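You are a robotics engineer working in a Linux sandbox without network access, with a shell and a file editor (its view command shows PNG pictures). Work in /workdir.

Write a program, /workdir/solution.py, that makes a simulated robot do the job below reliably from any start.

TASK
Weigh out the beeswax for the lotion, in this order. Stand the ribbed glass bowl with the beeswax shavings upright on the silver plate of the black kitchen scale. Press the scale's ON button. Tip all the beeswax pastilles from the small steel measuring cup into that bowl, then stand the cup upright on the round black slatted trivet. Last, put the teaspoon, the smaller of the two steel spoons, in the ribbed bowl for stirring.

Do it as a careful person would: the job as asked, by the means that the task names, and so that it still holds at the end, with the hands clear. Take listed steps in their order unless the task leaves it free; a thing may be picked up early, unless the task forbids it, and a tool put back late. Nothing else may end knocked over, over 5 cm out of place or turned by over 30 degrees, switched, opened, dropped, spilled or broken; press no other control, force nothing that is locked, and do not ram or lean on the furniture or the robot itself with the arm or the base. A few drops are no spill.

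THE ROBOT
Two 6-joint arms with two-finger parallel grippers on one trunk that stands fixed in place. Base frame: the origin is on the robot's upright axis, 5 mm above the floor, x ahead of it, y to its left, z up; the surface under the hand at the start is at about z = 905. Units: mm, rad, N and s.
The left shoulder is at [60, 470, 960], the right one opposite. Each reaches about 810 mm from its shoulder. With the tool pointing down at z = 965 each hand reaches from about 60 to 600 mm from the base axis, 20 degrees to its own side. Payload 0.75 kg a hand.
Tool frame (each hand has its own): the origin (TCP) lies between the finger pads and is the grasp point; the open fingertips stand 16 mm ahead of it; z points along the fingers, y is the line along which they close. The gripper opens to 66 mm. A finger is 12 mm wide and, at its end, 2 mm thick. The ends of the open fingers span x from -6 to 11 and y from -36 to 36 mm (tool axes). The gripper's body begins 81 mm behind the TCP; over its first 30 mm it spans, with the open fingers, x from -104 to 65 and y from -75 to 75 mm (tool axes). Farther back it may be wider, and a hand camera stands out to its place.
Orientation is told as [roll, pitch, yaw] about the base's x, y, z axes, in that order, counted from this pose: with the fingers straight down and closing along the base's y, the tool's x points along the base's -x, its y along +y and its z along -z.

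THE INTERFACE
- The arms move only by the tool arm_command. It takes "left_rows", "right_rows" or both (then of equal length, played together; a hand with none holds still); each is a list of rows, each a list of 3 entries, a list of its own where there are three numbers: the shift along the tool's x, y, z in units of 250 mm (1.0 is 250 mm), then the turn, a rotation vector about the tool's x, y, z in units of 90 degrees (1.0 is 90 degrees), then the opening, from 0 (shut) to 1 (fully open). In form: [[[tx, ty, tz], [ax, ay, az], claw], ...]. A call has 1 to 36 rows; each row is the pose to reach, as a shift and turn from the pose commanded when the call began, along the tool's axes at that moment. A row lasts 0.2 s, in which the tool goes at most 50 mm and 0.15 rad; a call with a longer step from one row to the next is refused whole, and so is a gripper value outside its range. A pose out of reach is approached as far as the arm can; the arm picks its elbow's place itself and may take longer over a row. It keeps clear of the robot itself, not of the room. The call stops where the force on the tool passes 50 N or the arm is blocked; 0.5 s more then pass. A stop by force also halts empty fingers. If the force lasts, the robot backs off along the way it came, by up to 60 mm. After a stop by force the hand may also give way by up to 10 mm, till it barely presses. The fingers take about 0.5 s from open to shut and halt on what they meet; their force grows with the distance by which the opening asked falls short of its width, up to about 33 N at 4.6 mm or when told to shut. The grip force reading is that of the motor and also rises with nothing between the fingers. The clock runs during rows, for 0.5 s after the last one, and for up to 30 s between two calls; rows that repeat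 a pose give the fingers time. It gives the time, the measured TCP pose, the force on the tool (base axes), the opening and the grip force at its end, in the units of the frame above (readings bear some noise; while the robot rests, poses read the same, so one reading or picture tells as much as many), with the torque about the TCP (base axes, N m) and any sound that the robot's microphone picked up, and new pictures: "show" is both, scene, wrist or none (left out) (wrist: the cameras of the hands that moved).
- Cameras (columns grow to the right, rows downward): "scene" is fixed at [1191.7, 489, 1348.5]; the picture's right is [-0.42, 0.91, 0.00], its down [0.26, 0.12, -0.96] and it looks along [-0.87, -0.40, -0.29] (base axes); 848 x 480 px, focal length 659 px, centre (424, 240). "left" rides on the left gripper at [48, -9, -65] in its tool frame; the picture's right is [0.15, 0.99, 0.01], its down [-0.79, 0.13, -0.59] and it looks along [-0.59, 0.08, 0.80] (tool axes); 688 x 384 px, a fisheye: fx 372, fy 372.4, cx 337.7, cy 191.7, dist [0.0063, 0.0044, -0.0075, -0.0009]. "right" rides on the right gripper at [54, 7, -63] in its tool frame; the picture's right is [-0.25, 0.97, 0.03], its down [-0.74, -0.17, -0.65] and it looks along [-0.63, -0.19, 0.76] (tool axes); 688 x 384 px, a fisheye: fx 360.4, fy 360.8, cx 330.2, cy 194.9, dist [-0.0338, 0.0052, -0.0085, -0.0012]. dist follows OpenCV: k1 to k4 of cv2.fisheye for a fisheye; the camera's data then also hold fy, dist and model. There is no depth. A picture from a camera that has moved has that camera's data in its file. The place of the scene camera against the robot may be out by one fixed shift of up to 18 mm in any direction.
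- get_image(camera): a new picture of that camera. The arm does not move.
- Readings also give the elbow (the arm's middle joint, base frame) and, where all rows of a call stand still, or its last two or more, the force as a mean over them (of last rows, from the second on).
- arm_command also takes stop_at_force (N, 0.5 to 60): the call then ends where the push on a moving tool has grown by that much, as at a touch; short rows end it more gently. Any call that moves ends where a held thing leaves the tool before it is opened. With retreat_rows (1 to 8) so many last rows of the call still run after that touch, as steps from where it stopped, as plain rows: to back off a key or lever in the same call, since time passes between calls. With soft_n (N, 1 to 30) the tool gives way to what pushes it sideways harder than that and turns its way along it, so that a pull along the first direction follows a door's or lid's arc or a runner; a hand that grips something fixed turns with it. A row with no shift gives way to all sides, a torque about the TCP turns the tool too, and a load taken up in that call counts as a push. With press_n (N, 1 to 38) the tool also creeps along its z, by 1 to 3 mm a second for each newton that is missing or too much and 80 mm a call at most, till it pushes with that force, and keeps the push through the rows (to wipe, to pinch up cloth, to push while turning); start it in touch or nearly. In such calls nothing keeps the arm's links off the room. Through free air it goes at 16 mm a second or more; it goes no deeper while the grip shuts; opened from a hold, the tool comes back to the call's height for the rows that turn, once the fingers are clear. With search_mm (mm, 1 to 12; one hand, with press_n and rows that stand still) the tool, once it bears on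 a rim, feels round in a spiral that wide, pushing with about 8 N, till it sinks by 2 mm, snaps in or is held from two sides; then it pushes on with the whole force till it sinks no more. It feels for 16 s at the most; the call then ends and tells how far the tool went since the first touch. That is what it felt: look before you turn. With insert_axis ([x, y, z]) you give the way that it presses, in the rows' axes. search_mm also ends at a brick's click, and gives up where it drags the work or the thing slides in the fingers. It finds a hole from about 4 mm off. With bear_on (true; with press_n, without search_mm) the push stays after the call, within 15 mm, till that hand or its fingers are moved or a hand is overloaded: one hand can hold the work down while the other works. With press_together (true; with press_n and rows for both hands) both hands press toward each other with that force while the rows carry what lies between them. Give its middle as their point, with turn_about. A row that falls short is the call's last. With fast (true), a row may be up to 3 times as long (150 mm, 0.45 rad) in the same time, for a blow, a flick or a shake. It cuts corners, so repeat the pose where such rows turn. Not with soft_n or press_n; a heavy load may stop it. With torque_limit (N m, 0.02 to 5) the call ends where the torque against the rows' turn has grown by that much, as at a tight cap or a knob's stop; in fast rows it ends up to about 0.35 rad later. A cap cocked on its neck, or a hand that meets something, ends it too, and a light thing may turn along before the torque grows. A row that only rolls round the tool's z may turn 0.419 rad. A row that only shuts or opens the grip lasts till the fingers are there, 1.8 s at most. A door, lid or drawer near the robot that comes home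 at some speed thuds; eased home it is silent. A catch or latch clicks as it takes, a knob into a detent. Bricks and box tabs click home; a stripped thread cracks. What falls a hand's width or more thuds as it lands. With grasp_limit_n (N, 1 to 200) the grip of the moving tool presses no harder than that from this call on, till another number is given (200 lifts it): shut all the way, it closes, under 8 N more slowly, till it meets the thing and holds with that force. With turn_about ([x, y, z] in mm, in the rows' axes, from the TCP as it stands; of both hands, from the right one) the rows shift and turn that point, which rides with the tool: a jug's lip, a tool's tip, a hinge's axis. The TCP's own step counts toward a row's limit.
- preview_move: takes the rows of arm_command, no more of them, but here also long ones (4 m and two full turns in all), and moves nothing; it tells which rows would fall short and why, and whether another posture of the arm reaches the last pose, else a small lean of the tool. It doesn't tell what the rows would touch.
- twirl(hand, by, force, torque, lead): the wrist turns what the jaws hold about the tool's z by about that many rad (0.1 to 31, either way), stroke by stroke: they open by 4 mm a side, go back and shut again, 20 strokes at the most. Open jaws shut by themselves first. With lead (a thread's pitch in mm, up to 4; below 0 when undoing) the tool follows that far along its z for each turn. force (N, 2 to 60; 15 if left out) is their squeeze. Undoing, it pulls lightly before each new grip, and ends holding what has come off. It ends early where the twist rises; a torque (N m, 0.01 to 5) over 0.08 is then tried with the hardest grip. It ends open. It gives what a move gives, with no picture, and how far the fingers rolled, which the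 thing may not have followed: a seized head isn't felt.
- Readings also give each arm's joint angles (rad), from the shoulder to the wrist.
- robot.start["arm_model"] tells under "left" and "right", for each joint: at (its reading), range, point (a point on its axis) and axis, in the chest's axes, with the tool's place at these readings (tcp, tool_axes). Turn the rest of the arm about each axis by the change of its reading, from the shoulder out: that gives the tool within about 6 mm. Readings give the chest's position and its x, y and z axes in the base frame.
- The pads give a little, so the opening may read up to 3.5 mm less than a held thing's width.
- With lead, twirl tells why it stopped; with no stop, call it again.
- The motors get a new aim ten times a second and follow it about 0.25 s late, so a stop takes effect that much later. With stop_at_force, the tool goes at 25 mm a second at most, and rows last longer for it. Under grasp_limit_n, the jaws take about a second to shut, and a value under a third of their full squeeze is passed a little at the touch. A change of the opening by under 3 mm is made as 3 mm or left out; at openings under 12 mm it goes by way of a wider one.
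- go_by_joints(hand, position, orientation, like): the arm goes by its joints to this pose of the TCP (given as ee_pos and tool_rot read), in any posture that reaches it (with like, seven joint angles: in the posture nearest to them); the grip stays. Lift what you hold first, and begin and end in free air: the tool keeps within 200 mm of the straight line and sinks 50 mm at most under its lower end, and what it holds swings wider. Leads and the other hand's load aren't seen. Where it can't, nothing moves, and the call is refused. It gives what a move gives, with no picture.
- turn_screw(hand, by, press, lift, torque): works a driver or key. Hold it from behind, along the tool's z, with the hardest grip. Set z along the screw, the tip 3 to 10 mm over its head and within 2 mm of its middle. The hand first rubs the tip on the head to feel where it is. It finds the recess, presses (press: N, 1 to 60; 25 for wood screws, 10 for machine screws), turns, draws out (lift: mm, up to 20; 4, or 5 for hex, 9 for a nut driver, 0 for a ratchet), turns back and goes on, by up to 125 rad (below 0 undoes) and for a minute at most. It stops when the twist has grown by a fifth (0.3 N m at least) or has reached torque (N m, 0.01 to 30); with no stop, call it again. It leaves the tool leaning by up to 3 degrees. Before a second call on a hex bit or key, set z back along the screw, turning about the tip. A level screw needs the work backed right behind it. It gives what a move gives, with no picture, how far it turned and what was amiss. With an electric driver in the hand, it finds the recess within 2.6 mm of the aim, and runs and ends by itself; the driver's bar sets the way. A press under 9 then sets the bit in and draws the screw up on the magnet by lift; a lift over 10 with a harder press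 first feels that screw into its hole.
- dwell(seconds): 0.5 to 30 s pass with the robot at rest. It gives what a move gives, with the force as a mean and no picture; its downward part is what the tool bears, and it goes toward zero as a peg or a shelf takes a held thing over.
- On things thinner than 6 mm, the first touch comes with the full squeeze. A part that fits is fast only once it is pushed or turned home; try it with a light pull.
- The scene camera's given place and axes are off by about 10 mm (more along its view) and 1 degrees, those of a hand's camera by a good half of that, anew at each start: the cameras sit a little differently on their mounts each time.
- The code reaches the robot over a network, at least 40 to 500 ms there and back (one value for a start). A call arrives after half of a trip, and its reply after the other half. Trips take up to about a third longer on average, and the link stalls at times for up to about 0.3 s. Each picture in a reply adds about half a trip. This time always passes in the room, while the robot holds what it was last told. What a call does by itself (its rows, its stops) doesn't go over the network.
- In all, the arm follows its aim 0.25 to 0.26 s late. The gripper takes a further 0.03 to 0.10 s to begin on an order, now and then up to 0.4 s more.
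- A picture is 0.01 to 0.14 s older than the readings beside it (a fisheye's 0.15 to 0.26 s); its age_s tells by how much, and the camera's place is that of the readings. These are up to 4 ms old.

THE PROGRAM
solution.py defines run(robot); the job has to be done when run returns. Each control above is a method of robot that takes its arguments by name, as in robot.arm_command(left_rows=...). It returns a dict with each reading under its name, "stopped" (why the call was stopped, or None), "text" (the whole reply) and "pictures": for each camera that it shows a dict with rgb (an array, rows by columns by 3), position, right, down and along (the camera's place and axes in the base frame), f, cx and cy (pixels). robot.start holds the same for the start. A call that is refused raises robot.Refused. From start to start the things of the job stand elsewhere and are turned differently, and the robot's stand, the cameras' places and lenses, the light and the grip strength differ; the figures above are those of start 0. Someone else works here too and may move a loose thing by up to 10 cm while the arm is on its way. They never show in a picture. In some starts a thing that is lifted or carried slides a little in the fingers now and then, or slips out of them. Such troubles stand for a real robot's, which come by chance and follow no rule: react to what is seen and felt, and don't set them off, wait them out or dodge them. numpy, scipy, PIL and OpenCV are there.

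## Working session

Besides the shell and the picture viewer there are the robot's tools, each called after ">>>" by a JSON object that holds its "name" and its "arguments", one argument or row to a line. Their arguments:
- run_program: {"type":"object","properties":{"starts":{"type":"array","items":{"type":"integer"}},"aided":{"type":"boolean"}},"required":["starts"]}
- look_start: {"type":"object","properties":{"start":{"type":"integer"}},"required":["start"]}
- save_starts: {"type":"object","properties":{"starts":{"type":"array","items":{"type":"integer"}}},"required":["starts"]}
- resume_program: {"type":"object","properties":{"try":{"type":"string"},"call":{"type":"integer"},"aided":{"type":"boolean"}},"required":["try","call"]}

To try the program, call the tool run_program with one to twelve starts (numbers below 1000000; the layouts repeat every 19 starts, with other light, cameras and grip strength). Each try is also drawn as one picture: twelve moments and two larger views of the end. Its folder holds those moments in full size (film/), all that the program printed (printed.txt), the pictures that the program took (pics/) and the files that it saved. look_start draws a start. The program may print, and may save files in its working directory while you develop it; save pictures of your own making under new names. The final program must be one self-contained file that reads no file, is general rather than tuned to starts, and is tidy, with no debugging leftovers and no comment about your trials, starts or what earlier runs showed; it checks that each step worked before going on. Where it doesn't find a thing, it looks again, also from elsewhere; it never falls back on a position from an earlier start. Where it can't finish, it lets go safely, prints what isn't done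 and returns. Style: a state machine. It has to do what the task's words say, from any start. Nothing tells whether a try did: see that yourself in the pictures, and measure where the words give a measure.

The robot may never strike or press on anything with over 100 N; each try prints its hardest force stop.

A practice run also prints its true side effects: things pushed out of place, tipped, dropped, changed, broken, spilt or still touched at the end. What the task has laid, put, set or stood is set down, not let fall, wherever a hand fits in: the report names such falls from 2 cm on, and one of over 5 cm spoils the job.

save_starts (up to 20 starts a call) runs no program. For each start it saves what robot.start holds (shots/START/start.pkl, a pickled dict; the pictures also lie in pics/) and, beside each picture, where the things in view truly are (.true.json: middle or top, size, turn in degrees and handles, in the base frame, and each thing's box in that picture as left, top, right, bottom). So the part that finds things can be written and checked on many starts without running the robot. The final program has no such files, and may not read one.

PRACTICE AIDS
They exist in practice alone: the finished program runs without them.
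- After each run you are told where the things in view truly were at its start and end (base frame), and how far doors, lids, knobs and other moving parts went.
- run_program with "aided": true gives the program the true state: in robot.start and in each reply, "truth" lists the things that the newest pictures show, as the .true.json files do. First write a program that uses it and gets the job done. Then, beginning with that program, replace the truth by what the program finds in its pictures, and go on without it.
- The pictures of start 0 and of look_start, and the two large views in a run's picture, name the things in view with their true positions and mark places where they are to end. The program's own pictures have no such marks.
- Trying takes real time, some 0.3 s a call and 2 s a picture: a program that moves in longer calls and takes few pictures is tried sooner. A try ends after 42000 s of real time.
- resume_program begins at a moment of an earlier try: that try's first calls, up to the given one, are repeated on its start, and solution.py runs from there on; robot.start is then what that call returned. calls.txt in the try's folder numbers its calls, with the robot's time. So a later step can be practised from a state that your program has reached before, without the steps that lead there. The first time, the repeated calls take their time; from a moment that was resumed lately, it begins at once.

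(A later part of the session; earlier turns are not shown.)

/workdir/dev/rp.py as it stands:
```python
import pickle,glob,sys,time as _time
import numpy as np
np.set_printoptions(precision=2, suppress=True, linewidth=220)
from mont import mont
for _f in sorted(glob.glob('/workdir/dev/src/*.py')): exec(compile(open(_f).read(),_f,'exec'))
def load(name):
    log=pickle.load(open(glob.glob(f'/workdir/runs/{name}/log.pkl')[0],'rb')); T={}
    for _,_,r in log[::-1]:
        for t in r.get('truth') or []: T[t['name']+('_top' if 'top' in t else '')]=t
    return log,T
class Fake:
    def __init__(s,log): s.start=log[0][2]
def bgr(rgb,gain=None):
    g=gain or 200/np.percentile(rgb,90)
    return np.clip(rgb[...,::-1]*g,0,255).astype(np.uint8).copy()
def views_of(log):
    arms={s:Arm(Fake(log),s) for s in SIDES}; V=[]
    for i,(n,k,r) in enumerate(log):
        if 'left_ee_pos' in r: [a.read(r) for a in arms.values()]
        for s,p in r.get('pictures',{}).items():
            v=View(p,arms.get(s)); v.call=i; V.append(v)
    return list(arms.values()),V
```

```bash
cd /workdir; cat dev/src/g_plan.py dev/src/h_eyes.py
```

```text
# ------------------------------------------------------------------ planning
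# A grip is the tool's pose in the frame of the thing that it holds. Planning
# rates many grips and goals at once and takes the cheapest.

NO_WAY = 1000.0  # cost of a pose that is out of reach or runs into something
NEW_GRIP = 3.0  # cost of setting a thing down to take it anew
HOVER = 45.0  # height over a grip from which the fingers come down
EASY_REACH = {"bowl": 650, "cup": 635, "teaspoon": 520}  # from the shoulder
POUR_TILT = 125 * DEG
SPOON_SLOPE = 27 * DEG
FIRM_SLANT, FAR_SLANT = 40 * DEG, 60 * DEG  # a cup creeps in fingers that slant more than the first


def cheapest(options, what):
    """The best of rated options."""
    choices, costs = options
    if costs.min() >= NO_WAY:
        raise Retry(f"there is no way {what}")
    return choices[costs.argmin()]


def short_of(value, wanted, least):
    """No cost at the wanted value, 1 at the least one, too much below that."""
    return (np.maximum(wanted - value, 0) / (wanted - least)) ** 2 + NO_WAY * (value < least)


def strain(arm, tools, load=0.0):
    """Cost of tool poses for an arm: for a straight elbow, a load far out and joints near their limits."""
    q = arm.solve(tools)
    slack = np.minimum(q - arm.low, arm.high - q)
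    moment = load * norm((place_of(tools) - arm.shoulder) * LEVEL)  # kg mm
    return (3 * short_of(slack[..., 2], 0.6, 0.08 + 0.6 * load) + 12 * short_of(-moment, -222, -252)
            + short_of(slack[..., [0, 1, 4, 5]].min(-1), 0.3, 0.06)
            + short_of(-np.abs(q[..., 3]), -1.3, -2.2) + 0.03 * q[..., 5] ** 2)


def clutter(room, points, margin=25):
    """Cost of sets of points for nearness to things of unknown kind."""
    return 10 * np.clip((margin - room.ground.clearance(points)) / 30, 0, 1) ** 2


def crowding(room, tools, gap, without=()):
    """Cost of tool poses for nearness to things and to the counter."""
    hand, body = carry(tools, hand_points(gap)), carry(tools, GRIPPER)
    free = room.clearance(hand, without)
    return (8 * short_of(free, 25, -20) + np.maximum(-free, 0) + clutter(room, hand, 8) + clutter(room, body)
            + short_of(body[..., 2].min(-1) - room.counter, 85, 8))


def lifted(arm, poses, height, draw=0.2):
    """Poses raised by a height and drawn in so far that the arm need not stretch."""
    inward = unit((arm.shoulder - place_of(poses)) * LEVEL)
    return shift(height * (Z + draw * inward)) @ poses


def rim_grips(vessel, most_slant):
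    """Grips on a vessel's wall, the fingers slanting along it, and their costs."""
    azimuth, slant, side = grid(around(36), np.arange(0, most_slant + DEG, 5 * DEG), [1, -1])
    spread = np.tan(slant + 11.5 * DEG)
    depth = np.minimum(vessel.depth, vessel.chord / spread)[:, None]
    chord = depth * spread[:, None]
    radius = vessel.wall - chord ** 2 / (20 * vessel.wall)
    grips = (turn("z", azimuth) @ shift(radius * X + vessel.height * Z) @ turn("y", vessel.lean)
             @ turn("z", side * np.pi / 2) @ shift(0.28 * chord * X - depth * Z)
             @ turn("y", np.pi - slant) @ shift(-TIP))
    costs = (slant / (40 * DEG)) ** 3
    if vessel is CUP:  # the outer finger has to miss the handle
        from_handle = np.abs(wrap(side * azimuth - 0.4 * slant)) - 0.4 * slant
        costs += short_of(from_handle, 65 * DEG, 42 * DEG) + 1.5 * (slant > FIRM_SLANT - DEG)
    return grips, costs


def spoon_grips():
    """Grips across the teaspoon's handle with the very fingertips, and their costs."""
    along, slant, sway, side = grid([-35, -20, -10, 0], np.arange(-10, 41, 10) * DEG,
                                    np.array([-20, -12, -6, 0, 6, 12, 20]) * DEG, [0, np.pi])
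    tip = along[:, None] * X + (1.5 + 5 * np.abs(np.sin(slant)) + 10 * np.abs(sway))[:, None] * Z
    grips = shift(tip) @ turn("z", side) @ turn("x", sway) @ turn("y", np.pi - slant) @ shift(-TIP)
    return grips, (slant / (25 * DEG)) ** 2 + np.abs(sway / (7 * DEG)) ** 1.5 + (along / 20 + 0.5) ** 2


def stand_cost(arm, room, name, poses, grips):
    """Cost of taking or leaving a thing at poses with grips."""
    tools = poses @ grips
    return (np.maximum(strain(arm, tools, MASS[name]), strain(arm, lifted(arm, tools, HOVER), MASS[name]))
            + crowding(room, tools, JAW[name], [name]))


def stand_options(arm, room, name, support, grip):
    """Poses of a vessel on a support, turned all ways, and their costs."""
    poses = room.poses[support] @ turn("z", around(36))
    spin = np.abs(wrap(bearing(poses[:, :3, 0]) - bearing(room.poses[name][:3, 0])))
    free = room.clearance(carry(poses, SHAPES[name]), [name, support])
    return poses, (stand_cost(arm, room, name, poses, grip) + 0.2 * spin + short_of(free, 25, -10)
                   + 0.3 * clutter(room, carry(poses, SHAPES[name])))


def rest_options(arm, room, name, goal, grip, first_grip):
    """Poses for setting down a thing that has turned in the fingers, righted more or less, and their costs."""
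    turns = between(np.eye(4), first_grip @ inverse(grip), np.linspace(0, 1, 6))
    turns[:, :3, 3] = 0
    sink = carry(turns, SHAPES[name])[..., 2].min(1) - SHAPES[name][:, 2].min()
    poses = shift(-sink[:, None] * Z) @ goal @ turns
    costs = stand_cost(arm, room, name, poses, grip) + (sink / 6) ** 2
    costs[-1] = min(costs[-1], NO_WAY / 2)
    return poses, costs


def pour_poses(arm, bowl, grip, way, tilt):
    """Poses of the cup as it tilts over the bowl.

    A way is the lip's bearing from the handle, the bearing toward which the cup
    tips, and how far the lip moves up and toward the hand to give the hand room.
    """
    lip, direction, leeway = np.moveaxis(way, -1, 0)
    fingers = (turn("z", direction) @ turn("y", POUR_TILT) @ turn("z", -lip) @ grip)[..., :3, 2]
    inward = unit((arm.shoulder - place_of(bowl)) * LEVEL)
    upright = np.maximum(np.cos(tilt), 0)[..., None]
    spout = (place_of(bowl) + (BOWL.height + 16 + CUP.height * upright) * Z + 60 * upright ** 2 * inward
             - 16 * heading(direction) + leeway[..., None] * (0.5 * Z - unit(fingers * LEVEL)))
    return (shift(spout) @ turn("z", direction) @ turn("y", tilt)
            @ shift([-CUP.rim, 0, -CUP.height]) @ turn("z", -lip))


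def pour_options(arm, room, grip):
    """Ways to pour with a grip, and their costs."""
    from_fingers, direction, leeway = grid(np.arange(80, 281, 20) * DEG, around(24), [0, 13, 26])
    lip = wrap(bearing(place_of(grip)) + from_fingers)
    ways = np.stack([lip, direction, leeway], 1)
    cups = pour_poses(arm, room.poses["bowl"], grip, ways[:, None], np.linspace(0, POUR_TILT, 8))
    swing = np.abs(np.diff(arm.solve(cups @ grip), axis=1)).max((1, 2))
    costs = (strain(arm, cups @ grip, MASS["cup"]).max(1) + short_of(np.abs(lip), 90 * DEG, 55 * DEG)
             + short_of(-swing, -0.3, -0.8) + (leeway / 20) ** 2)
    good = costs < NO_WAY
    free = room.clearance(carry(cups[good], SHAPES["cup"]), ["cup"]).min(1)
    costs[good] += crowding(room, cups[good] @ grip, 6, ["cup"]).max(1) + short_of(free, 15, 8)
    return ways, costs


def spoon_options(arm, room, grip):
    """Poses of the teaspoon leaning in the bowl, and their costs."""
    poses = (shift(place_of(room.poses["bowl"])) @ turn("z", around(36)) @ shift([-22, 0, 63])
             @ turn("y", SPOON_SLOPE))
    tools = poses @ grip
    free = room.clearance(carry(tools, GRIPPER), ["teaspoon"])
    return poses, (np.maximum(strain(arm, tools), strain(arm, lifted(arm, tools, 65)))
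                   + 3 * short_of(free, 25, 5))


def onward_cost(arm, room, name, target, grip):
    """Cost of the best way to bring a thing to its target in this grip."""
    if target != "bowl":
        return stand_options(arm, room, name, target, grip)[1].min()
    if name == "cup":
        to_trivet = onward_cost(arm, room, name, "trivet", grip)
        return pour_options(arm, room, grip)[1].min() + min(to_trivet, NEW_GRIP)
    return spoon_options(arm, room, grip)[1].min()


def grips_for(name, most_slant):
    return spoon_grips() if name == "teaspoon" else rim_grips(VESSELS[name], most_slant)


def choose_grip(arms, room, name, target):
    """The arm and the grip with which to take a thing to its target, and the cost."""
    grips, liking = grips_for(name, FIRM_SLANT if target == "bowl" else FAR_SLANT)
    best = (None, None, NO_WAY)
    for arm in arms:
        costs = liking + stand_cost(arm, room, name, room.poses[name], grips)
        for index in np.argsort(costs)[:60]:
            if costs[index] >= best[2]:
                break
            total = costs[index] + onward_cost(arm, room, name, target, grips[index])
            if total < best[2]:
                best = (arm, grips[index], total)
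    return best


def choose_relay(arms, room, name, target):
    """Arm, grip and goal for shifting a thing to where it is better to take, and the cost there."""
    grips, liking = grips_for(name, FAR_SLANT)
    start = room.poses[name]
    direction, distance, spin = grid(around(24), [30, 55, 80, 110, 150], np.arange(-60, 61, 30) * DEG)
    moves = distance[:, None] * heading(direction)
    spots = shift(moves + (room.counter - start[2, 3]) * Z) @ start @ turn("z", spin)
    shapes = carry(spots, SHAPES[name])
    free = np.minimum(room.clearance(shapes, [name]), room.ground.clearance(shapes))
    effort = distance / 80 + spin ** 2 + 2 * short_of(free, 40, 8) + NO_WAY * ~room.ground.bears(shapes)
    best = (None, None, None, NO_WAY)
    for taker in arms:
        rough = effort + np.maximum(norm(place_of(spots) - taker.shoulder) - EASY_REACH[name], 0) / 12
        for index in np.argsort(rough)[:10]:
            trial = replace(room, poses={**room.poses, name: spots[index]})
            later = effort[index] + choose_grip([taker], trial, name, target)[2]
            for arm in arms if later < best[3] else ():
                costs = liking + np.maximum(*[stand_cost(arm, room, name, pose, grips)
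                                              for pose in (start, spots[index])])
                if costs.min() < NO_WAY and later + 0.1 * costs.min() < best[3]:
                    best = (arm, grips[costs.argmin()], spots[index], later + 0.1 * costs.min())
    return best


def carry_options(arm, room, name, grip, goal):
    """Level ways for a held thing from over its place to over its goal, and their costs."""
    ends = np.array([arm.target @ inverse(grip), goal])
    yaws, heights = bearing(ends[:, :3, 0]), ends[:, 2, 3]
    tilts = turn("z", -yaws) @ shift(-place_of(ends)) @ ends
    short = wrap(yaws[1] - yaws[0])
    shape = np.vstack([SHAPES[name], carry(grip, hand_points(6))])
    ways, costs = [], []
    for spin, rise, draw in zip(*grid([short, short - np.copysign(2 * np.pi, short)],
                                      np.arange(0, 141, 10), [0.2, 0.5, 1.0])):
        first = place_of(lifted(arm, ends[0], heights.max() + rise - heights[0], draw))
        last = place_of(lifted(arm, ends[1], heights.max() + rise - heights[1]))
        t = np.r_[0, eased(max(norm(last - first), 200 * abs(spin), 200 * norm(rotvec_between(*tilts))) / 18)]
        ways.append(shift(first + t[:, None] * (last - first)) @ turn("z", yaws[0] + t * spin) @ between(*tilts, t))
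        poses = np.vstack([between(ends[0], ways[-1][0], [0.25, 0.5, 0.75]), ways[-1]])
        swing = np.abs(np.diff(arm.solve(poses @ grip), axis=0)).max()
        costs.append(strain(arm, poses @ grip, MASS[name] / 2).max() + short_of(-swing, -0.3, -0.8)
                     + rise / 8 + abs(spin) + draw)
        if costs[-1] < NO_WAY:
            leaving = np.maximum(28 - 0.4 * norm(place_of(poses - ends[0]) * LEVEL), 0)
            costs[-1] += 6 * short_of((room.clearance(carry(poses, shape), [name]) + leaving).min(), 30, 10)
            costs[-1] += 1.5 * clutter(room, carry(poses, shape), 25 - leaving).max()
    return ways, np.array(costs)


def press_options(arm, room):
    """Tool poses with the shut fingertips on the ON button, and their costs."""
    button = place_of(room.poses["scale"] @ shift(ON_BUTTON))
    azimuth, tilt, roll = grid(around(24), np.arange(15, 46, 5) * DEG, np.arange(-90, 91, 30) * DEG)
    tools = tool_pose(button, azimuth, tilt, roll) @ shift(-TIP - 3 * X)
    return tools, (np.maximum(strain(arm, tools), strain(arm, tools @ shift(-70 * Z)))
                   + crowding(room, shift(12 * Z) @ tools, 0, ["scale"]) + tilt ** 2 + 0.5 * roll ** 2)


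def look_options(arm, room, point, distance, wish, like=None):
    """Tool poses that show a point between the open fingers, and their costs.

    The camera is to look along the wish, the tool to be turned like another pose.
    """
    eye = place_of(arm.bracket @ arm.mount)
    sight = unit(TIP - eye)
    swerve, tilt, roll, farther = grid(np.arange(-90, 91, 15) * DEG, np.arange(-35, 56, 5) * DEG,
                                       around(18), [0, 40])
    tools = (tool_pose(point, bearing(point - arm.shoulder) + swerve, tilt, roll)
             @ shift(-eye - (distance + farther[:, None]) * sight))
    hand = carry(tools, hand_points(MAX_GAP))
    costs = 0.3 * strain(arm, tools) + short_of(room.clearance(hand), 50, 20) + farther / 40
    costs += clutter(room, hand) if room.ground else short_of(hand[..., 2].min(1) - room.counter, 140, 105)
    askew = norm(tools[:, :3, :3] @ sight - unit(wish)) ** 2
    if like is None:
        return tools, costs + 8 * askew + 0.15 * arm.solve(tools)[:, 5] ** 2
    return tools, costs + 4 * askew + 2 * ((arm.solve(tools) - arm.solve(like))[:, 3:] ** 2).sum(1)


# ---------------------------------------------------------------------- eyes

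# A hand's poses as it sweeps over the counter: bearing toward the other arm (degrees),
# reach and height from the shoulder, tilt and roll (degrees).
SWEEP = ((-25, 240, 170, -18, 0), (-20, 330, 260, 8, 0), (-5, 390, 215, 8, 10), (25, 390, 215, 8, -25),
         (38, 470, 175, 20, 0), (52, 430, 200, 10, -20), (60, 260, 250, 15, 10), (30, 240, 170, -18, 10))
# The point of each thing at which the camera aims.
FOCUS = {"bowl": 70 * Z, "cup": 45 * Z + 20 * X, "teaspoon": 5 * Z, "scale": SCALE_MIDDLE * X, "trivet": 0 * Z}
# Looks at a thing, tried in turn: how much farther off, and how much more from one side.
VIEWPOINTS = ((0, 0 * Y), (60, 0.3 * Y), (0, 0.2 * X), (60, -0.3 * Y))
SURE = 0.42  # the likeness at which a thing counts as seen
# How far a thing shifts and turns about the fingertips when it is held.
PLAY = {"bowl": [2, 2, 2, 0.06, 0.06, 0.04], "cup": [2, 2, 2, 0.12, 0.12, 0.15], "teaspoon": [3, 1, 1, 0, 0.05, 0.02]}
SPOON_AT_REST = shift([-22.8, 0, 48.9]) @ turn("y", 43 * DEG)  # in the bowl, but for its bearing


class Eyes:
    """Moves the empty hands about and keeps the room up to date with their cameras."""

    def __init__(self, robot, arms, room):
        self.robot, self.arms, self.room = robot, arms, room
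        self.busy = None  # the one arm that is not parked
        self.overviews = {}  # for each thing, the scene camera's view when it was last watched

    def park(self):
        if self.busy:
            self.busy.travel(tool_pose(self.busy.shoulder + [240, 0, 230], 0, 0), self.room.counter + 180)
            self.busy = None

    def move(self, arm, pose):
        if self.busy is not arm:
            self.park()
        self.busy = arm
        arm.travel(pose, self.room.counter + 170)

    def snap(self, arm, opening=None):
        arm.play([], opening, hold=1 if opening in (None, arm.opening) else 4)
        return View(self.robot.get_image(camera=arm.side)["pictures"][arm.side], arm)

    def overview(self):
        return View(self.robot.get_image(camera="scene")["pictures"]["scene"])

    def look(self, point, arm=None, distance=235, wish=-Z):
        """A view of a point, by the given or the busy arm unless the other one sees it much better."""
        options = {one: look_options(one, self.room, point, distance, wish) for one in self.arms}
        arm = min(options, key=lambda one: options[one][1].min() - 8 * (one is arm) - 0.5 * (one is self.busy))
        self.move(arm, cheapest(options[arm], "to look"))
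        return self.snap(arm, MAX_GAP)

    def sweep(self, arm):
        views, inward = [], -np.sign(arm.shoulder[1]) * DEG
        for azimuth, reach, height, tilt, roll in SWEEP:
            place = arm.shoulder + reach * heading(azimuth * inward) + height * Z
            self.move(arm, tool_pose(place, azimuth * inward, tilt * DEG, -roll * inward))
            views.append(self.snap(arm, MAX_GAP))
        return views

    def survey(self):
        """Calibrate the arms, find the things of the job and map the rest."""
        room, calibration, views = self.room, Calibration(self.arms), []
        for arm in self.arms:
            views += self.sweep(arm)
            calibration.find_fingers(views[-len(SWEEP):])
        room.counter = calibration.update(views)
        close = {name: self.discover(name, views) for name in LEVELS}
        room.counter = calibration.update(close.values())
        for name, view in close.items():
            self.spot(name, view)
        views += close.values()
        bowls = find(views, "plain bowl", WORK_MIDDLE + room.counter * Z, WORK_REACH, 8)
        room.others = [("plain bowl", pose) for pose, score in bowls
                       if score > 0.3 and room.clearance(carry(pose, np.zeros((1, 3)))) > 0]
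        room.ground = Ground(views, room)

    def discover(self, name, views):
        """Search views of the whole counter for a thing and look closely at what may be it; gives that view."""
        kind = "full cup" if name == "cup" and not self.room.ground else name
        guesses = sorted(self.standing(views, kind, LEVELS[name], WORK_MIDDLE, WORK_REACH, 8), key=lambda g: -g[1])
        sightings = []
        for guess, promise in guesses[:5]:
            if sightings and promise < 0.8 * guesses[0][1]:
                break
            if all(norm(place_of(guess - pose)) > 60 for _, pose, _ in sightings):
                with suppress(Retry):
                    view = self.look(place_of(guess @ shift(FOCUS[name])))
                    found = self.standing([view], kind, LEVELS[name], place_of(guess), 150)
                    sightings += [(score, pose, view) for pose, score in found if score > SURE]
        if not sightings:
            raise Retry(f"the {name} is nowhere to be seen")
        _, self.room.poses[name], view = max(sightings, key=lambda sighting: sighting[0])
        return view

    def standing(self, views, kind, levels, middle, reach, count=3):
        """Poses and likenesses of a thing that stands at any of these levels."""
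        return [one for level in levels
                for one in find(views, kind, middle * LEVEL + (self.room.counter + level) * Z, reach, count)]

    def spot(self, name, view):
        """Find a thing near its last place; gives how far it is from there, infinity if it isn't seen."""
        last = self.room.poses[name]
        found = [(score + 0.12 * (norm(place_of(pose - last)) < 16), pose)
                 for pose, score in self.standing([view], name, LEVELS[name], place_of(last), 200)]
        score, pose = max(found, key=lambda one: one[0], default=(0, None))
        if score < SURE:
            return np.inf
        if name == "bowl":
            pose = shift(place_of(pose)) @ turn("z", bearing(last[:3, 0]))
        self.room.poses[name] = pose
        return norm(place_of(pose - last))

    def locate(self, name, arm=None, distance=235, wish=-Z, focus=None):
        """Look at a thing where it was last seen, then from elsewhere, then all over; gives the view."""
        focus = shift(FOCUS[name] if focus is None else focus)
        for farther, aside in VIEWPOINTS:
            view = self.look(place_of(self.room.poses[name] @ focus), arm, distance + farther, wish + aside)
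            if self.spot(name, view) < 40:
                return view
        self.discover(name, [view for one in self.arms for view in self.sweep(one)])
        raise Retry(f"the {name} has turned up elsewhere")

    def locate_pair(self, name, support):
        """Locate a vessel and its support in one view."""
        wish = 0.25 * self.room.poses["scale"][:3, 0] * (name == "bowl") - Z
        view = self.locate(name, None, 260, wish, 25 * Z)
        if self.spot(support, view) > 40:
            self.locate(support, view.arm)

    def confirm(self, name, arm, grip):
        """Look at a thing from close to the grip on it, and make sure that it hasn't been moved."""
        last = self.room.poses[name]
        options = look_options(arm, self.room, place_of(last @ shift(FOCUS[name])), 180, -Z, last @ grip)
        self.move(arm, cheapest(options, "to look"))
        if (self.spot(name, self.snap(arm, MAX_GAP)) > 25
                or norm(rotvec_between(last, self.room.poses[name])) > 12 * DEG):
            raise Retry(f"the {name} is not where it was")

    def is_under(self, name, arm):
        """Whether a thing still shows in its place, right under the fingers."""
        view, pose = self.snap(arm), self.room.poses[name]
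        return refine([view], close_look(name, pose, view), pose, np.array([2, 2, 2, 0, 0, 0.02]))[1] > 0.3

    def watch(self, name, arm=None):
        """Locate a thing, and keep a picture to tell later whether it has been moved."""
        self.locate(name, arm)
        self.overviews[name] = self.overview()

    def has_moved(self, name):
        """Whether the scene camera shows a watched thing elsewhere now."""
        look, now = LOOKS[name], [self.overview()]
        before = refine([self.overviews[name]], look, self.room.poses[name], np.array([14, 14, 14, 0, 0, 0.03]))[0]
        there = likeness(now, look, before[None])[0]
        return any(score > max(SURE, 1.4 * there) and norm(place_of(pose - before)) > 20
                   for pose, score in find(now, name, place_of(before), 220))

    def grip_on(self, name, arm, guesses):
        """The grip in which a held thing shows, or else the first guess."""
        view, best = self.snap(arm), (SURE, guesses[0])
        for grip in guesses:
            pose = view.tool @ inverse(grip)
            pose, score = refine([view], close_look(name, pose, view), pose, np.array(PLAY[name]),
                                 place_of(grip @ shift(TIP)))
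            if score > best[0]:
                best = (score, inverse(pose) @ view.tool)
        return best[1]

    def scale_is_on(self):
        """Whether dark strokes cross the display."""
        view = self.locate("scale", None, 210, 0.5 * self.room.poses["scale"][:3, 0] - Z, 0.7 * DISPLAY)
        points = DISPLAY + np.transpose(grid(np.arange(-4, 5), np.arange(-18, 18, 0.5), [0]))
        profile = sample(view.gray, view.pixels(carry(self.room.poses["scale"], points))).reshape(9, -1).mean(0)
        return (gaussian_filter1d(profile, 10) - profile).max() > 0.18

    def cup_is_empty(self):
        view = self.locate("cup")
        points = np.transpose(grid(np.arange(-30, 31), np.arange(-30, 31), [CUP.height]))
        points = carry(self.room.poses["cup"], points[norm(points * LEVEL) < 31])
        return (sample(view.cues(1.2)[..., YELLOW], view.pixels(points)) > 0.6).sum() < 12

    def spoon_is_in_bowl(self):
        for _, aside in VIEWPOINTS:
            views = [self.locate("bowl", wish=aside / 2 - Z)]
            azimuth, off_middle = grid(around(180), [-4, 0, 4])
            poses = self.room.poses["bowl"] @ turn("z", azimuth) @ shift(off_middle[:, None] * Y) @ SPOON_AT_REST
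            start = poses[likeness(views, HANDLE_LOOK, poses, 2).argmax()]
            if refine(views, HANDLE_LOOK, start, np.array([2, 2, 2, 0, 0.03, 0.05]))[1] > SURE:
                return True
        return False
```

```bash
cd /workdir; cat dev/src/i_job.py; cat dev/un.py dev/show2.py dev/sm.sh dev/ed.py; cat runs/017_start35/log.txt | cut -c1-170 | tail -75
```

```text
# ------------------------------------------------------------------- the job

class State(Enum):
    SURVEY = auto()
    TAKE_BOWL = auto()
    STAND_BOWL = auto()
    CHECK_BOWL = auto()
    SWITCH_ON = auto()
    TAKE_CUP = auto()
    POUR = auto()
    TAKE_EMPTY_CUP = auto()
    STAND_CUP = auto()
    CHECK_CUP = auto()
    TAKE_TEASPOON = auto()
    LAY_TEASPOON = auto()
    CHECK_TEASPOON = auto()
    REVIEW = auto()
    DONE = auto()


# The parts of the task in their order, by the states with which they begin.
PARTS = {State.TAKE_BOWL: "standing the ribbed bowl on the scale",
         State.SWITCH_ON: "switching the scale on",
         State.TAKE_CUP: "tipping all the pastilles into the bowl",
         State.TAKE_EMPTY_CUP: "standing the cup on the trivet",
         State.TAKE_TEASPOON: "putting the teaspoon in the bowl"}
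# The states that begin with a thing in the hand, and where to go on if it is lost.
AFTER_LOSS = {State.STAND_BOWL: State.CHECK_BOWL, State.POUR: State.TAKE_CUP,
              State.STAND_CUP: State.CHECK_CUP, State.LAY_TEASPOON: State.CHECK_TEASPOON}
MOST_VISITS = 6  # to any one state
HELD_GAP = (0.6, 14.0)  # openings that tell of a wall or a handle between the shut fingers


@dataclass
class Hold:
    arm: Arm
    name: str
    grip: np.ndarray  # as last seen
    first_grip: np.ndarray  # as planned
    origin: np.ndarray  # the pose from which the thing was taken


class Job:
    """The state machine: each state is a method that returns the next state."""

    def __init__(self, robot):
        self.troubles = (Retry, robot.Refused)
        self.arms = [Arm(robot, side) for side in SIDES]
        self.room = Room()
        self.eyes = Eyes(robot, self.arms, self.room)
        self.hold = None
        self.done = dict.fromkeys(PARTS, False)

    def run(self):
        state, visits = State.SURVEY, Counter()
        while state is not State.DONE and visits[state] < MOST_VISITS:
            visits[state] += 1
            try:
                state = getattr(self, state.name.lower())()
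            except self.troubles as trouble:
                print(f"{state.name}: {trouble}")
                state = self.recover(state)
        self.withdraw()
        undone = [words for part, words in PARTS.items() if not self.done[part]] or ["the last check"]
        print("The job is done." if state is State.DONE else "Not done: " + "; ".join(undone))

    def next_part(self, otherwise=State.REVIEW):
        return next((part for part in PARTS if not self.done[part]), otherwise)

    def recover(self, state):
        """Repeat the state, or take the thing anew if it has left the fingers."""
        if self.hold and self.hold.arm.gap < HELD_GAP[0]:
            with suppress(*self.troubles):
                self.let_go()
        return state if self.hold else AFTER_LOSS.get(state, state)

    def withdraw(self):
        """Put back what is still held, and take both hands clear."""
        for step in (self.put_back, self.set_down_here, self.eyes.park):
            with suppress(*self.troubles):
                step()

    # States

    def survey(self):
        self.eyes.survey()
        return State.TAKE_BOWL

    def take_bowl(self):
        self.take("bowl", "scale")
        return State.STAND_BOWL

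    def stand_bowl(self):
        return State.CHECK_BOWL if self.stand_on("scale") else State.TAKE_BOWL

    def check_bowl(self):
        self.done[State.TAKE_BOWL] = self.stands_on("bowl", "scale", 11)
        return self.next_part()

    def switch_on(self):
        self.done[State.SWITCH_ON] = self.eyes.scale_is_on()
        if self.done[State.SWITCH_ON]:
            return self.next_part()
        arm = min(self.arms, key=lambda one: press_options(one, self.room)[1].min())
        press = cheapest(press_options(arm, self.room), "to the ON button")
        press = self.approach(arm, "scale", inverse(self.room.poses["scale"]) @ press, 0)
        arm.line(shift(12 * Z) @ press, step=10)
        arm.settle()
        for depth in np.arange(-6, 17, 2):
            arm.line(shift(-depth * Z) @ press, step=3)
            if "click" in arm.heard or arm.lag > 9:
                break
        arm.line(shift(-1.5 * Z) @ arm.target, step=3)
        arm.line(shift(14 * Z) @ press, step=7)
        arm.line(arm.target @ shift(-50 * Z))
        return State.SWITCH_ON

    def take_cup(self):
        self.put_back()
        self.eyes.watch("trivet")
        self.take("cup", "bowl")
        return State.POUR

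    def pour(self):
        arm, grip = self.hold.arm, self.hold.grip
        way = cheapest(pour_options(arm, self.room, grip), "to pour")
        self.convey(pour_poses(arm, self.room.poses["bowl"], grip, way, np.zeros(())))
        if self.eyes.has_moved("bowl"):
            return State.TAKE_CUP
        tilts = np.r_[0:80 * DEG:5 * DEG, 80 * DEG:POUR_TILT:2 * DEG]
        shakes = POUR_TILT - np.array([0, 0, 0, 0, 5, 0, 5, 0, 5, 0, 0, 0, 0]) * DEG
        cups = pour_poses(arm, self.room.poses["bowl"], grip, way, np.r_[tilts, shakes, POUR_TILT:0:24j])
        arm.follow(cups @ self.hold.grip)
        if onward_cost(arm, self.room, "cup", "trivet", self.hold.first_grip) < NO_WAY:
            return State.STAND_CUP
        return State.TAKE_EMPTY_CUP

    def take_empty_cup(self):
        self.take("cup", "trivet")
        return State.STAND_CUP

    def stand_cup(self):
        return State.CHECK_CUP if self.stand_on("trivet") else State.TAKE_EMPTY_CUP

    def check_cup(self):
        self.done[State.TAKE_EMPTY_CUP] = self.stands_on("cup", "trivet", 24)
        self.done[State.TAKE_CUP] = self.eyes.cup_is_empty()
        return self.next_part()

    def take_teaspoon(self):
        self.take("teaspoon", "bowl")
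        return State.LAY_TEASPOON

    def lay_teaspoon(self):
        arm = self.hold.arm
        goal = cheapest(spoon_options(arm, self.room, self.hold.grip), "into the bowl")
        arm.travel(lifted(arm, goal, 65) @ self.hold.grip, self.room.counter + 160)
        self.check_hold()
        if self.eyes.has_moved("bowl"):
            return State.TAKE_TEASPOON
        self.set_down(goal, margin=14)
        return State.CHECK_TEASPOON

    def check_teaspoon(self):
        self.done[State.TAKE_TEASPOON] = self.eyes.spoon_is_in_bowl()
        return self.next_part()

    def review(self):
        self.done[State.TAKE_BOWL] = self.stands_on("bowl", "scale", 18)
        self.done[State.SWITCH_ON] = self.eyes.scale_is_on()
        self.done[State.TAKE_EMPTY_CUP] = self.stands_on("cup", "trivet", 35)
        return self.next_part(otherwise=State.DONE)

    # Handling

    def take(self, name, target):
        """Pick a thing up, after shifting it to a better place if need be."""
        self.put_back()
        for shifts_left in (2, 1, 0):
            self.eyes.locate(name, choose_grip(self.arms, self.room, name, target)[0])
            arm, grip, cost = choose_grip(self.arms, self.room, name, target)
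            if cost < 6 or not shifts_left:
                break
            mover, hold, spot, cost_there = choose_relay(self.arms, self.room, name, target)
            if cost_there + 1.5 > cost:
                break
            self.grasp(mover, name, hold)
            self.set_down(self.bring_over(spot))
        if arm is None:
            raise Retry(f"there is no way to take the {name}")
        self.eyes.watch(target, arm)
        self.grasp(arm, name, grip)

    def approach(self, arm, name, grip, opening):
        """Look at a thing once more and go to just short of a grip; gives the tool's pose in that grip."""
        self.eyes.confirm(name, arm, grip)
        tool = self.room.poses[name] @ grip
        arm.set_opening(opening)
        arm.travel(lifted(arm, tool @ shift(-60 * Z), 12), self.room.counter + 25)
        arm.come_to_rest()
        return tool

    def grasp(self, arm, name, grip):
        for _ in range(2):
            tool = self.approach(arm, name, grip, JAW[name])
            arm.line(lifted(arm, tool, 36))
            arm.come_to_rest()
            if self.eyes.is_under(name, arm):
                break
        arm.line(tool, step=7)
        blocked = arm.lag > 7
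        if not blocked:
            arm.settle(rounds=2)
            arm.set_opening(12)
            arm.set_opening(0)
        if blocked or not HELD_GAP[0] < arm.gap < HELD_GAP[1]:
            arm.set_opening(JAW[name])
            arm.line(lifted(arm, tool, HOVER), step=10)
            raise Retry(f"the fingers missed the {name}")
        self.hold = Hold(arm, name, grip, grip, self.room.poses[name])
        arm.load = MASS[name]
        arm.line(lifted(arm, tool, 22), step=6)
        self.check_hold()

    def check_hold(self):
        """See how the thing now sits in the fingers."""
        hold = self.hold
        if hold.arm.gap < HELD_GAP[0]:
            raise Retry(f"the {hold.name} has left the fingers")
        hold.grip = self.eyes.grip_on(hold.name, hold.arm, (hold.grip, hold.first_grip))
        self.room.poses[hold.name] = hold.arm.pose @ inverse(hold.grip)

    def convey(self, goal):
        arm, grip = self.hold.arm, self.hold.grip
        poses = cheapest(carry_options(arm, self.room, self.hold.name, grip, goal), f"to carry the {self.hold.name}")
        arm.line(poses[0], step=14, grip=grip)
        arm.anchor()
        arm.come_to_rest()
        arm.follow(poses @ grip)
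        arm.line(goal, step=14, grip=grip)
        self.check_hold()

    def bring_over(self, goal):
        """Carry the held thing to just over a goal; gives the pose in which to set it down there."""
        def resting():
            options = rest_options(hold.arm, self.room, hold.name, goal, hold.grip, hold.first_grip)
            return cheapest(options, f"to set the {hold.name} down")

        hold = self.hold
        self.convey(shift(14 * Z) @ resting())
        return resting()

    def set_down(self, goal, margin=6):
        """Lower the held thing by touch, within a margin of the goal's height, and let go."""
        arm, grip = self.hold.arm, self.hold.grip
        arm.line(shift((margin + 2) * Z) @ goal, step=8, grip=grip)
        arm.settle()
        for height in np.arange(margin - 2, -margin - 5, -3):
            arm.line(shift(height * Z) @ goal, step=4, grip=grip)
            if arm.lag > 3:
                break
        self.let_go()

    def let_go(self):
        hold, self.hold = self.hold, None
        arm = hold.arm
        self.room.poses[hold.name] = arm.pose @ inverse(hold.grip)
        arm.load = 0.0
        arm.line(arm.target, opening=arm.gap + 7)
        arm.set_opening(0.8 * JAW[hold.name])
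        arm.line(lifted(arm, arm.target, HOVER), step=9)

    def put_back(self):
        if self.hold:
            self.set_down(self.bring_over(self.hold.origin))

    def set_down_here(self):
        if self.hold:
            here = self.hold.arm.target @ inverse(self.hold.grip)
            half = (here[2, 3] - self.room.counter) / 2
            self.set_down(shift(-half * Z) @ here, margin=half)

    def stand_on(self, support):
        """Stand the held vessel on a support, unless that has been moved; gives whether it did."""
        hold = self.hold
        self.check_hold()
        options = stand_options(hold.arm, self.room, hold.name, support, hold.first_grip)
        goal = self.bring_over(cheapest(options, f"onto the {support}"))
        if self.eyes.has_moved(support):
            return False
        self.set_down(goal)
        return True

    def stands_on(self, name, support, tolerance):
        self.eyes.locate_pair(name, support)
        offset = norm(place_of(self.room.poses[name] - self.room.poses[support]))
        if offset > tolerance:
            print(f"The {name} stands {offset:.0f} mm off the middle of the {support}.")
        return offset <= tolerance


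def run(robot):
    Job(robot).run()
from rp import *
import time
class Run:
    def __init__(s,name):
        d=sorted(glob.glob(f'/workdir/runs/*{name}' if '_' in name else f'/workdir/runs/*_start{name}'))[-1]
        s.log=pickle.load(open(d+'/log.pkl','rb')); s.R=R=pickle.load(open(d+'/room.pkl','rb')); s.text=open(d+'/log.txt').read()
        s.arms={x:Arm(Fake(s.log),x) for x in SIDES}
        for a,c in zip(s.arms.values(),R['cal']): a.offset,a.flex,a.mount=c
        g=Ground.__new__(Ground); g.counter,g.inside,g.distance=R['counter'],R['inside'],R['distance']; g.plan=Plan.__new__(Plan); g.plan.corner=R['corner']
        s.room=Room(R['counter'],dict(R['poses']),R['others'],g); s.z=R['counter']
    def view(s,i,load=0):
        n,k,r=s.log[i]; a=s.arms.get(k['camera'])
        if a: a.read(next(x for _,_,x in s.log[i::-1] if 'left_ee_pos' in x)); a.load=load
        return View(r['pictures'][k['camera']],a)
def P(pose): return '(%d %d %d|%d t%d)' % (*place_of(pose), bearing(pose[:3, 0]) / DEG, np.arccos(min(pose[2, 2], 1)) / DEG)
import sys
from rp import *
cols=int(sys.argv[1]); sc=float(sys.argv[2]); ims=[];lab=[]; L={}
for a in sys.argv[3:]:
    if ':' in a: run,a=a.split(':')
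    if run not in L: L={run:load(run)[0]}
    for s,p in L[run][int(a)][2]['pictures'].items():
        im=bgr(np.asarray(p['rgb'],np.float32)); ims.append(cv2.resize(im,(688,384)) if s=='scene' else im); lab.append(f'{run} {a} {s}')
mont(ims,cols,sc,labels=lab)
for d in /workdir/runs/$1*; do echo "== $(basename $d) $(grep -o 'counter.*' $d/log.txt | tail -1)"; grep -E '^[A-Z_]+:|STOPPED|REFUSED|Error|heard: [^c]|Not done|stands|True$' $d/log.txt | grep -v '() True' | cut -c1-130; grep -E 'grasp|is_under|offset|spoon score' $d/log.txt | sed -E 's/^[0-9]+ +//; s/is_under [a-z]+ (True|False)/u/; s/ slant /\//; s/ cost / c/; s/ clutter / k/; s/grasp //; s/offset //; s/\. / /g; s/\.\]/]/; s/ +/ /g; s/\[ /[/' | tr '\n' ';'; echo; done
def sub(f,a,b):
    f='/workdir/dev/'+f; s=open(f).read(); assert s.count(a)==1,(f,a,s.count(a)); open(f,'w').write(s.replace(a,b))
def cut(f,a,z,b):
    f='/workdir/dev/'+f; s=open(f).read(); assert s.count(a)==1,(f,a,s.count(a)); i=s.index(a); j=s.index(z,i+1) if z else len(s); open(f,'w').write(s[:i]+b+s[j:])
164   see bowl r1 0.46(296 -165 915|1 t0) 0.43(303 -159 934|0 t0)
214   see bowl l16 0.56(298 -161 915|0 t0) 0.54(296 -161 915|-1 t0) 0.29(165 -882 934|-1 t0)
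217   see bowl r1 0.52(294 -162 915|-1 t0) 0.37(296 -170 934|-2 t0)
TAKE_CUP: the bowl has turned up elsewhere
220   see trivet r1 0.56(379 -12 932|116 t0) 0.27(350 -22 933|-71 t0) 0.26(403 9 933|-59 t0)
224   see cup r1 0.61(701 -321 915|-6 t0) 0.42(700 -321 932|-6 t0) 0.19(767 -359 915|123 t0)
227   see bowl r1 0.54(294 -162 915|-2 t0) 0.38(296 -170 934|-2 t0)
228   grasp cup right slant 35 cost 0.6 clutter 35
231   see cup r1 0.62(702 -320 916|-7 t0) 0.34(688 -316 933|-8 t0) 0.19(738 -255 915|-156 t0)
237   is_under cup True 0.49 [-0. -1.  2.]
245   held cup gap 5.0 (693 -319 937|-4 t4) turned [ 5. -2.  3.] 
245 TAKE_CUP -> POUR t=None cpu=92
254   held cup gap 5.0 (271 -244 1032|61 t1) turned [ 3. -2.  3.] 
255   has_moved ('bowl',) False
258 POUR -> STAND_CUP t=477.4 cpu=93
260   held cup gap 5.0 (268 -243 1031|59 t0) turned [ 2. -3.  2.] 
266   held cup gap 5.0 (379 -12 943|67 t1) turned [ 3. -2.  3.] 
267   has_moved ('trivet',) False
279 STAND_CUP -> CHECK_CUP t=506.4 cpu=94
282   see cup r1 0.60(380 -10 933|65 t0) 0.49(379 -8 915|63 t0) 0.37(438 143 915|-107 t0)
282   see trivet r1 0.49(379 -11 933|124 t0) 0.21(358 -59 933|119 t0) 0.20(363 29 933|100 t0)
282   offset [1. 1. 0.]
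285   see cup r1 0.60(380 -11 933|66 t0) 0.51(379 -8 915|64 t0) 0.39(440 141 915|-108 t0)
285   cup_is_empty () True
285 CHECK_CUP -> TAKE_TEASPOON t=None cpu=96
288   see teaspoon r1 0.59(317 -406 915|2 t0) 0.40(404 -369 915|-138 t0) 0.39(340 -360 915|-66 t0)
291   see bowl r1 0.55(293 -162 915|-2 t0) 0.40(296 -170 934|1 t0)
292   grasp teaspoon right slant 0 cost 0.7 clutter 104
295   see teaspoon r1 0.64(318 -407 915|2 t0) 0.38(402 -370 915|-140 t0)
302   is_under teaspoon True 0.66 [-0. -0.  1.]
310   held teaspoon gap 5.3 (309 -411 934|2 t2) turned [ 0. -2. -1.] 
310 TAKE_TEASPOON -> LAY_TEASPOON t=None cpu=99
313   held teaspoon gap 5.3 (293 -192 1041|110 t28) turned [-0. -1. -0.] 
314   has_moved ('bowl',) False
329 LAY_TEASPOON -> CHECK_TEASPOON t=589.5 cpu=100
332   see bowl r1 0.54(295 -165 915|2 t0) 0.39(297 -174 934|2 t0)
332   spoon_is_in_bowl () True
332   spoon score 0.55
332 CHECK_TEASPOON -> REVIEW t=None cpu=101
335   see bowl r1 0.57(297 -164 915|0 t0) 0.33(297 -164 934|2 t0)
335   see scale r1 0.43(415 -262 934|-5 t0) 0.14(279 -180 934|-130 t0) 0.13(300 -138 934|138 t0)
335   offset [-117.   98.  -19.]
The bowl stands 154 mm off the middle of the scale.
338   see scale r1 0.61(415 -264 934|-5 t0) 0.27(374 -266 934|-174 t0) 0.21(393 -297 935|-59 t0)
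338   scale_is_on () True
341   see cup r1 0.61(379 -11 933|65 t0) 0.50(378 -8 915|63 t0) 0.35(438 142 915|-107 t0)
341   see trivet r1 0.50(379 -11 933|127 t0) 0.29(360 -31 933|116 t0) 0.20(411 -5 933|112 t0)
341   offset [0. 1. 0.]
341 REVIEW -> TAKE_BOWL t=None cpu=105
344   see bowl r1 0.54(295 -165 915|0 t0) 0.40(295 -169 934|-1 t0)
347   see scale r1 0.73(417 -264 934|-7 t0) 0.21(374 -264 934|-176 t0) 0.15(409 -303 934|-100 t0)
348   grasp bowl right slant 14 cost 0.0 clutter 130
351   see bowl r1 0.54(300 -164 915|0 t0) 0.35(284 -169 934|3 t0)
356   is_under bowl True 0.56 [-1. -2. -2.]
364   held bowl gap 4.5 (295 -164 925|0 t5) turned [4. 4. 2.] 
364 TAKE_BOWL -> STAND_BOWL t=None cpu=109
366   held bowl gap 4.5 (296 -165 925|0 t5) turned [4. 4. 2.] 
372   held bowl gap 4.5 (414 -269 945|-10 t1) turned [ 3.  4. -1.] 
373   has_moved ('scale',) False
385 STAND_BOWL -> CHECK_BOWL t=682.6 cpu=110
388   see bowl r1 0.61(420 -264 934|0 t0) 0.34(435 -266 915|0 t0) 0.24(383 -252 934|0 t0)
388   see scale r1 0.52(416 -264 934|-7 t0) 0.19(376 -257 934|166 t0) 0.17(417 -293 934|11 t0)
388   offset [ 5. -0.  1.]
388 CHECK_BOWL -> REVIEW t=None cpu=112
391   see bowl r1 0.61(421 -264 934|2 t0) 0.35(435 -261 915|3 t0)
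391   see scale r1 0.52(415 -264 934|-7 t0) 0.19(378 -258 934|168 t0) 0.15(424 -221 934|145 t0)
391   offset [ 6. -0.  0.]
394   see scale r1 0.56(416 -264 934|-6 t0) 0.20(377 -247 934|159 t0) 0.19(401 -227 935|72 t0)
394   scale_is_on () True
397   see cup r1 0.58(380 -11 933|66 t0) 0.49(378 -8 915|63 t0) 0.36(438 143 915|-107 t0)
397   see trivet r1 0.48(379 -11 933|124 t0) 0.27(359 -29 933|117 t0) 0.18(418 -35 933|-66 t0)
397   offset [1. 1. 0.]
397 REVIEW -> DONE t=None cpu=116
The job is done.
cpu 116
```

```bash
cd /workdir; cat runs/017_start35/log.txt | cut -c1-170 | sed -n 14,52p; cd dev; python show2.py 3 0.62 017_start35:114 117 120 123 126 145 148 152 155
```

```text
66   see bowl r1 0.51(560 -411 916|1 t0) 0.31(560 -416 934|0 t0) 0.23(694 -316 934|2 t0)
66   see cup r1 0.63(702 -320 915|-6 t0) 0.41(701 -320 932|-7 t0) 0.19(664 -436 915|137 t0)
66   see scale r1 0.73(416 -264 934|-8 t0) 0.16(425 -238 934|28 t0) 0.14(408 -302 934|-101 t0)
66   see trivet r1 0.57(379 -12 933|116 t0) 0.30(357 -21 933|-60 t0) 0.27(412 -3 933|119 t0)
66   others (338 -521 915|0 t0) (471 -598 915|-2 t0)
66 SURVEY -> TAKE_BOWL t=None cpu=58
69   see bowl r1 0.52(560 -411 915|1 t0) 0.31(562 -417 934|0 t0) 0.24(696 -321 934|-1 t0)
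72   see scale r1 0.74(417 -264 934|-7 t0) 0.17(406 -226 934|39 t0) 0.14(408 -302 934|-102 t0)
73   grasp bowl right slant 14 cost 0.0 clutter 95
76   see bowl r1 0.56(560 -412 915|0 t0) 0.35(537 -415 935|-1 t0) 0.20(731 -286 915|1 t0)
84   is_under bowl True 0.64 [0. 0. 1.]
92   held bowl gap 3.6 (556 -407 929|3 t3) turned [3. 2. 2.] 
92 TAKE_BOWL -> STAND_BOWL t=None cpu=61
94   held bowl gap 3.6 (557 -409 928|2 t2) turned [2. 1. 1.] 
100   held bowl gap 3.6 (418 -265 945|4 t0) turned [3. 1. 2.] 
101   has_moved ('scale',) False
111 STAND_BOWL -> CHECK_BOWL t=212.5 cpu=63
114   see bowl r1 0.62(419 -265 934|1 t0) 0.35(434 -268 915|1 t0) 0.29(431 -248 915|-1 t0)
114   see scale r1 0.52(415 -265 934|-7 t0) 0.21(376 -265 934|-176 t0) 0.15(420 -232 934|76 t0)
114   offset [ 3. -0.  0.]
114 CHECK_BOWL -> SWITCH_ON t=None cpu=64
117   see scale r1 0.58(416 -265 934|-7 t0) 0.24(407 -241 934|59 t0) 0.23(375 -269 935|-155 t0)
117   scale_is_on () False
120   see scale r1 0.29(415 -266 933|-12 t0) 0.23(328 -138 934|109 t0) 0.17(375 -251 935|160 t0)
SWITCH_ON: the scale is not where it was
123   see scale r1 0.57(416 -265 934|-7 t0) 0.28(401 -239 934|76 t0) 0.25(375 -269 934|-154 t0)
123   scale_is_on () False
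126   see scale r1 0.31(415 -267 934|-12 t0) 0.17(375 -252 934|160 t0) 0.15(401 -298 934|38 t0)
   call 140 heard: click
142 SWITCH_ON -> SWITCH_ON t=273.4 cpu=68
145   see scale r1 0.61(415 -264 934|-7 t0) 0.29(398 -284 934|-78 t0) 0.27(373 -277 935|-140 t0)
145   scale_is_on () True
145 SWITCH_ON -> TAKE_CUP t=None cpu=69
148   see trivet r1 0.55(379 -12 932|116 t0) 0.28(399 -7 933|112 t0) 0.26(342 -28 933|-64 t0)
152   see cup r1 0.61(702 -320 915|-6 t0) 0.41(695 -318 932|-8 t0) 0.17(750 -371 933|172 t0)
155   see bowl r1 
158   see bowl r1 0.42(298 -173 934|-1 t0) 0.39(296 -166 915|-1 t0)
161   see bowl r1 
164   see bowl r1 0.46(296 -165 915|1 t0) 0.43(303 -159 934|0 t0)
```

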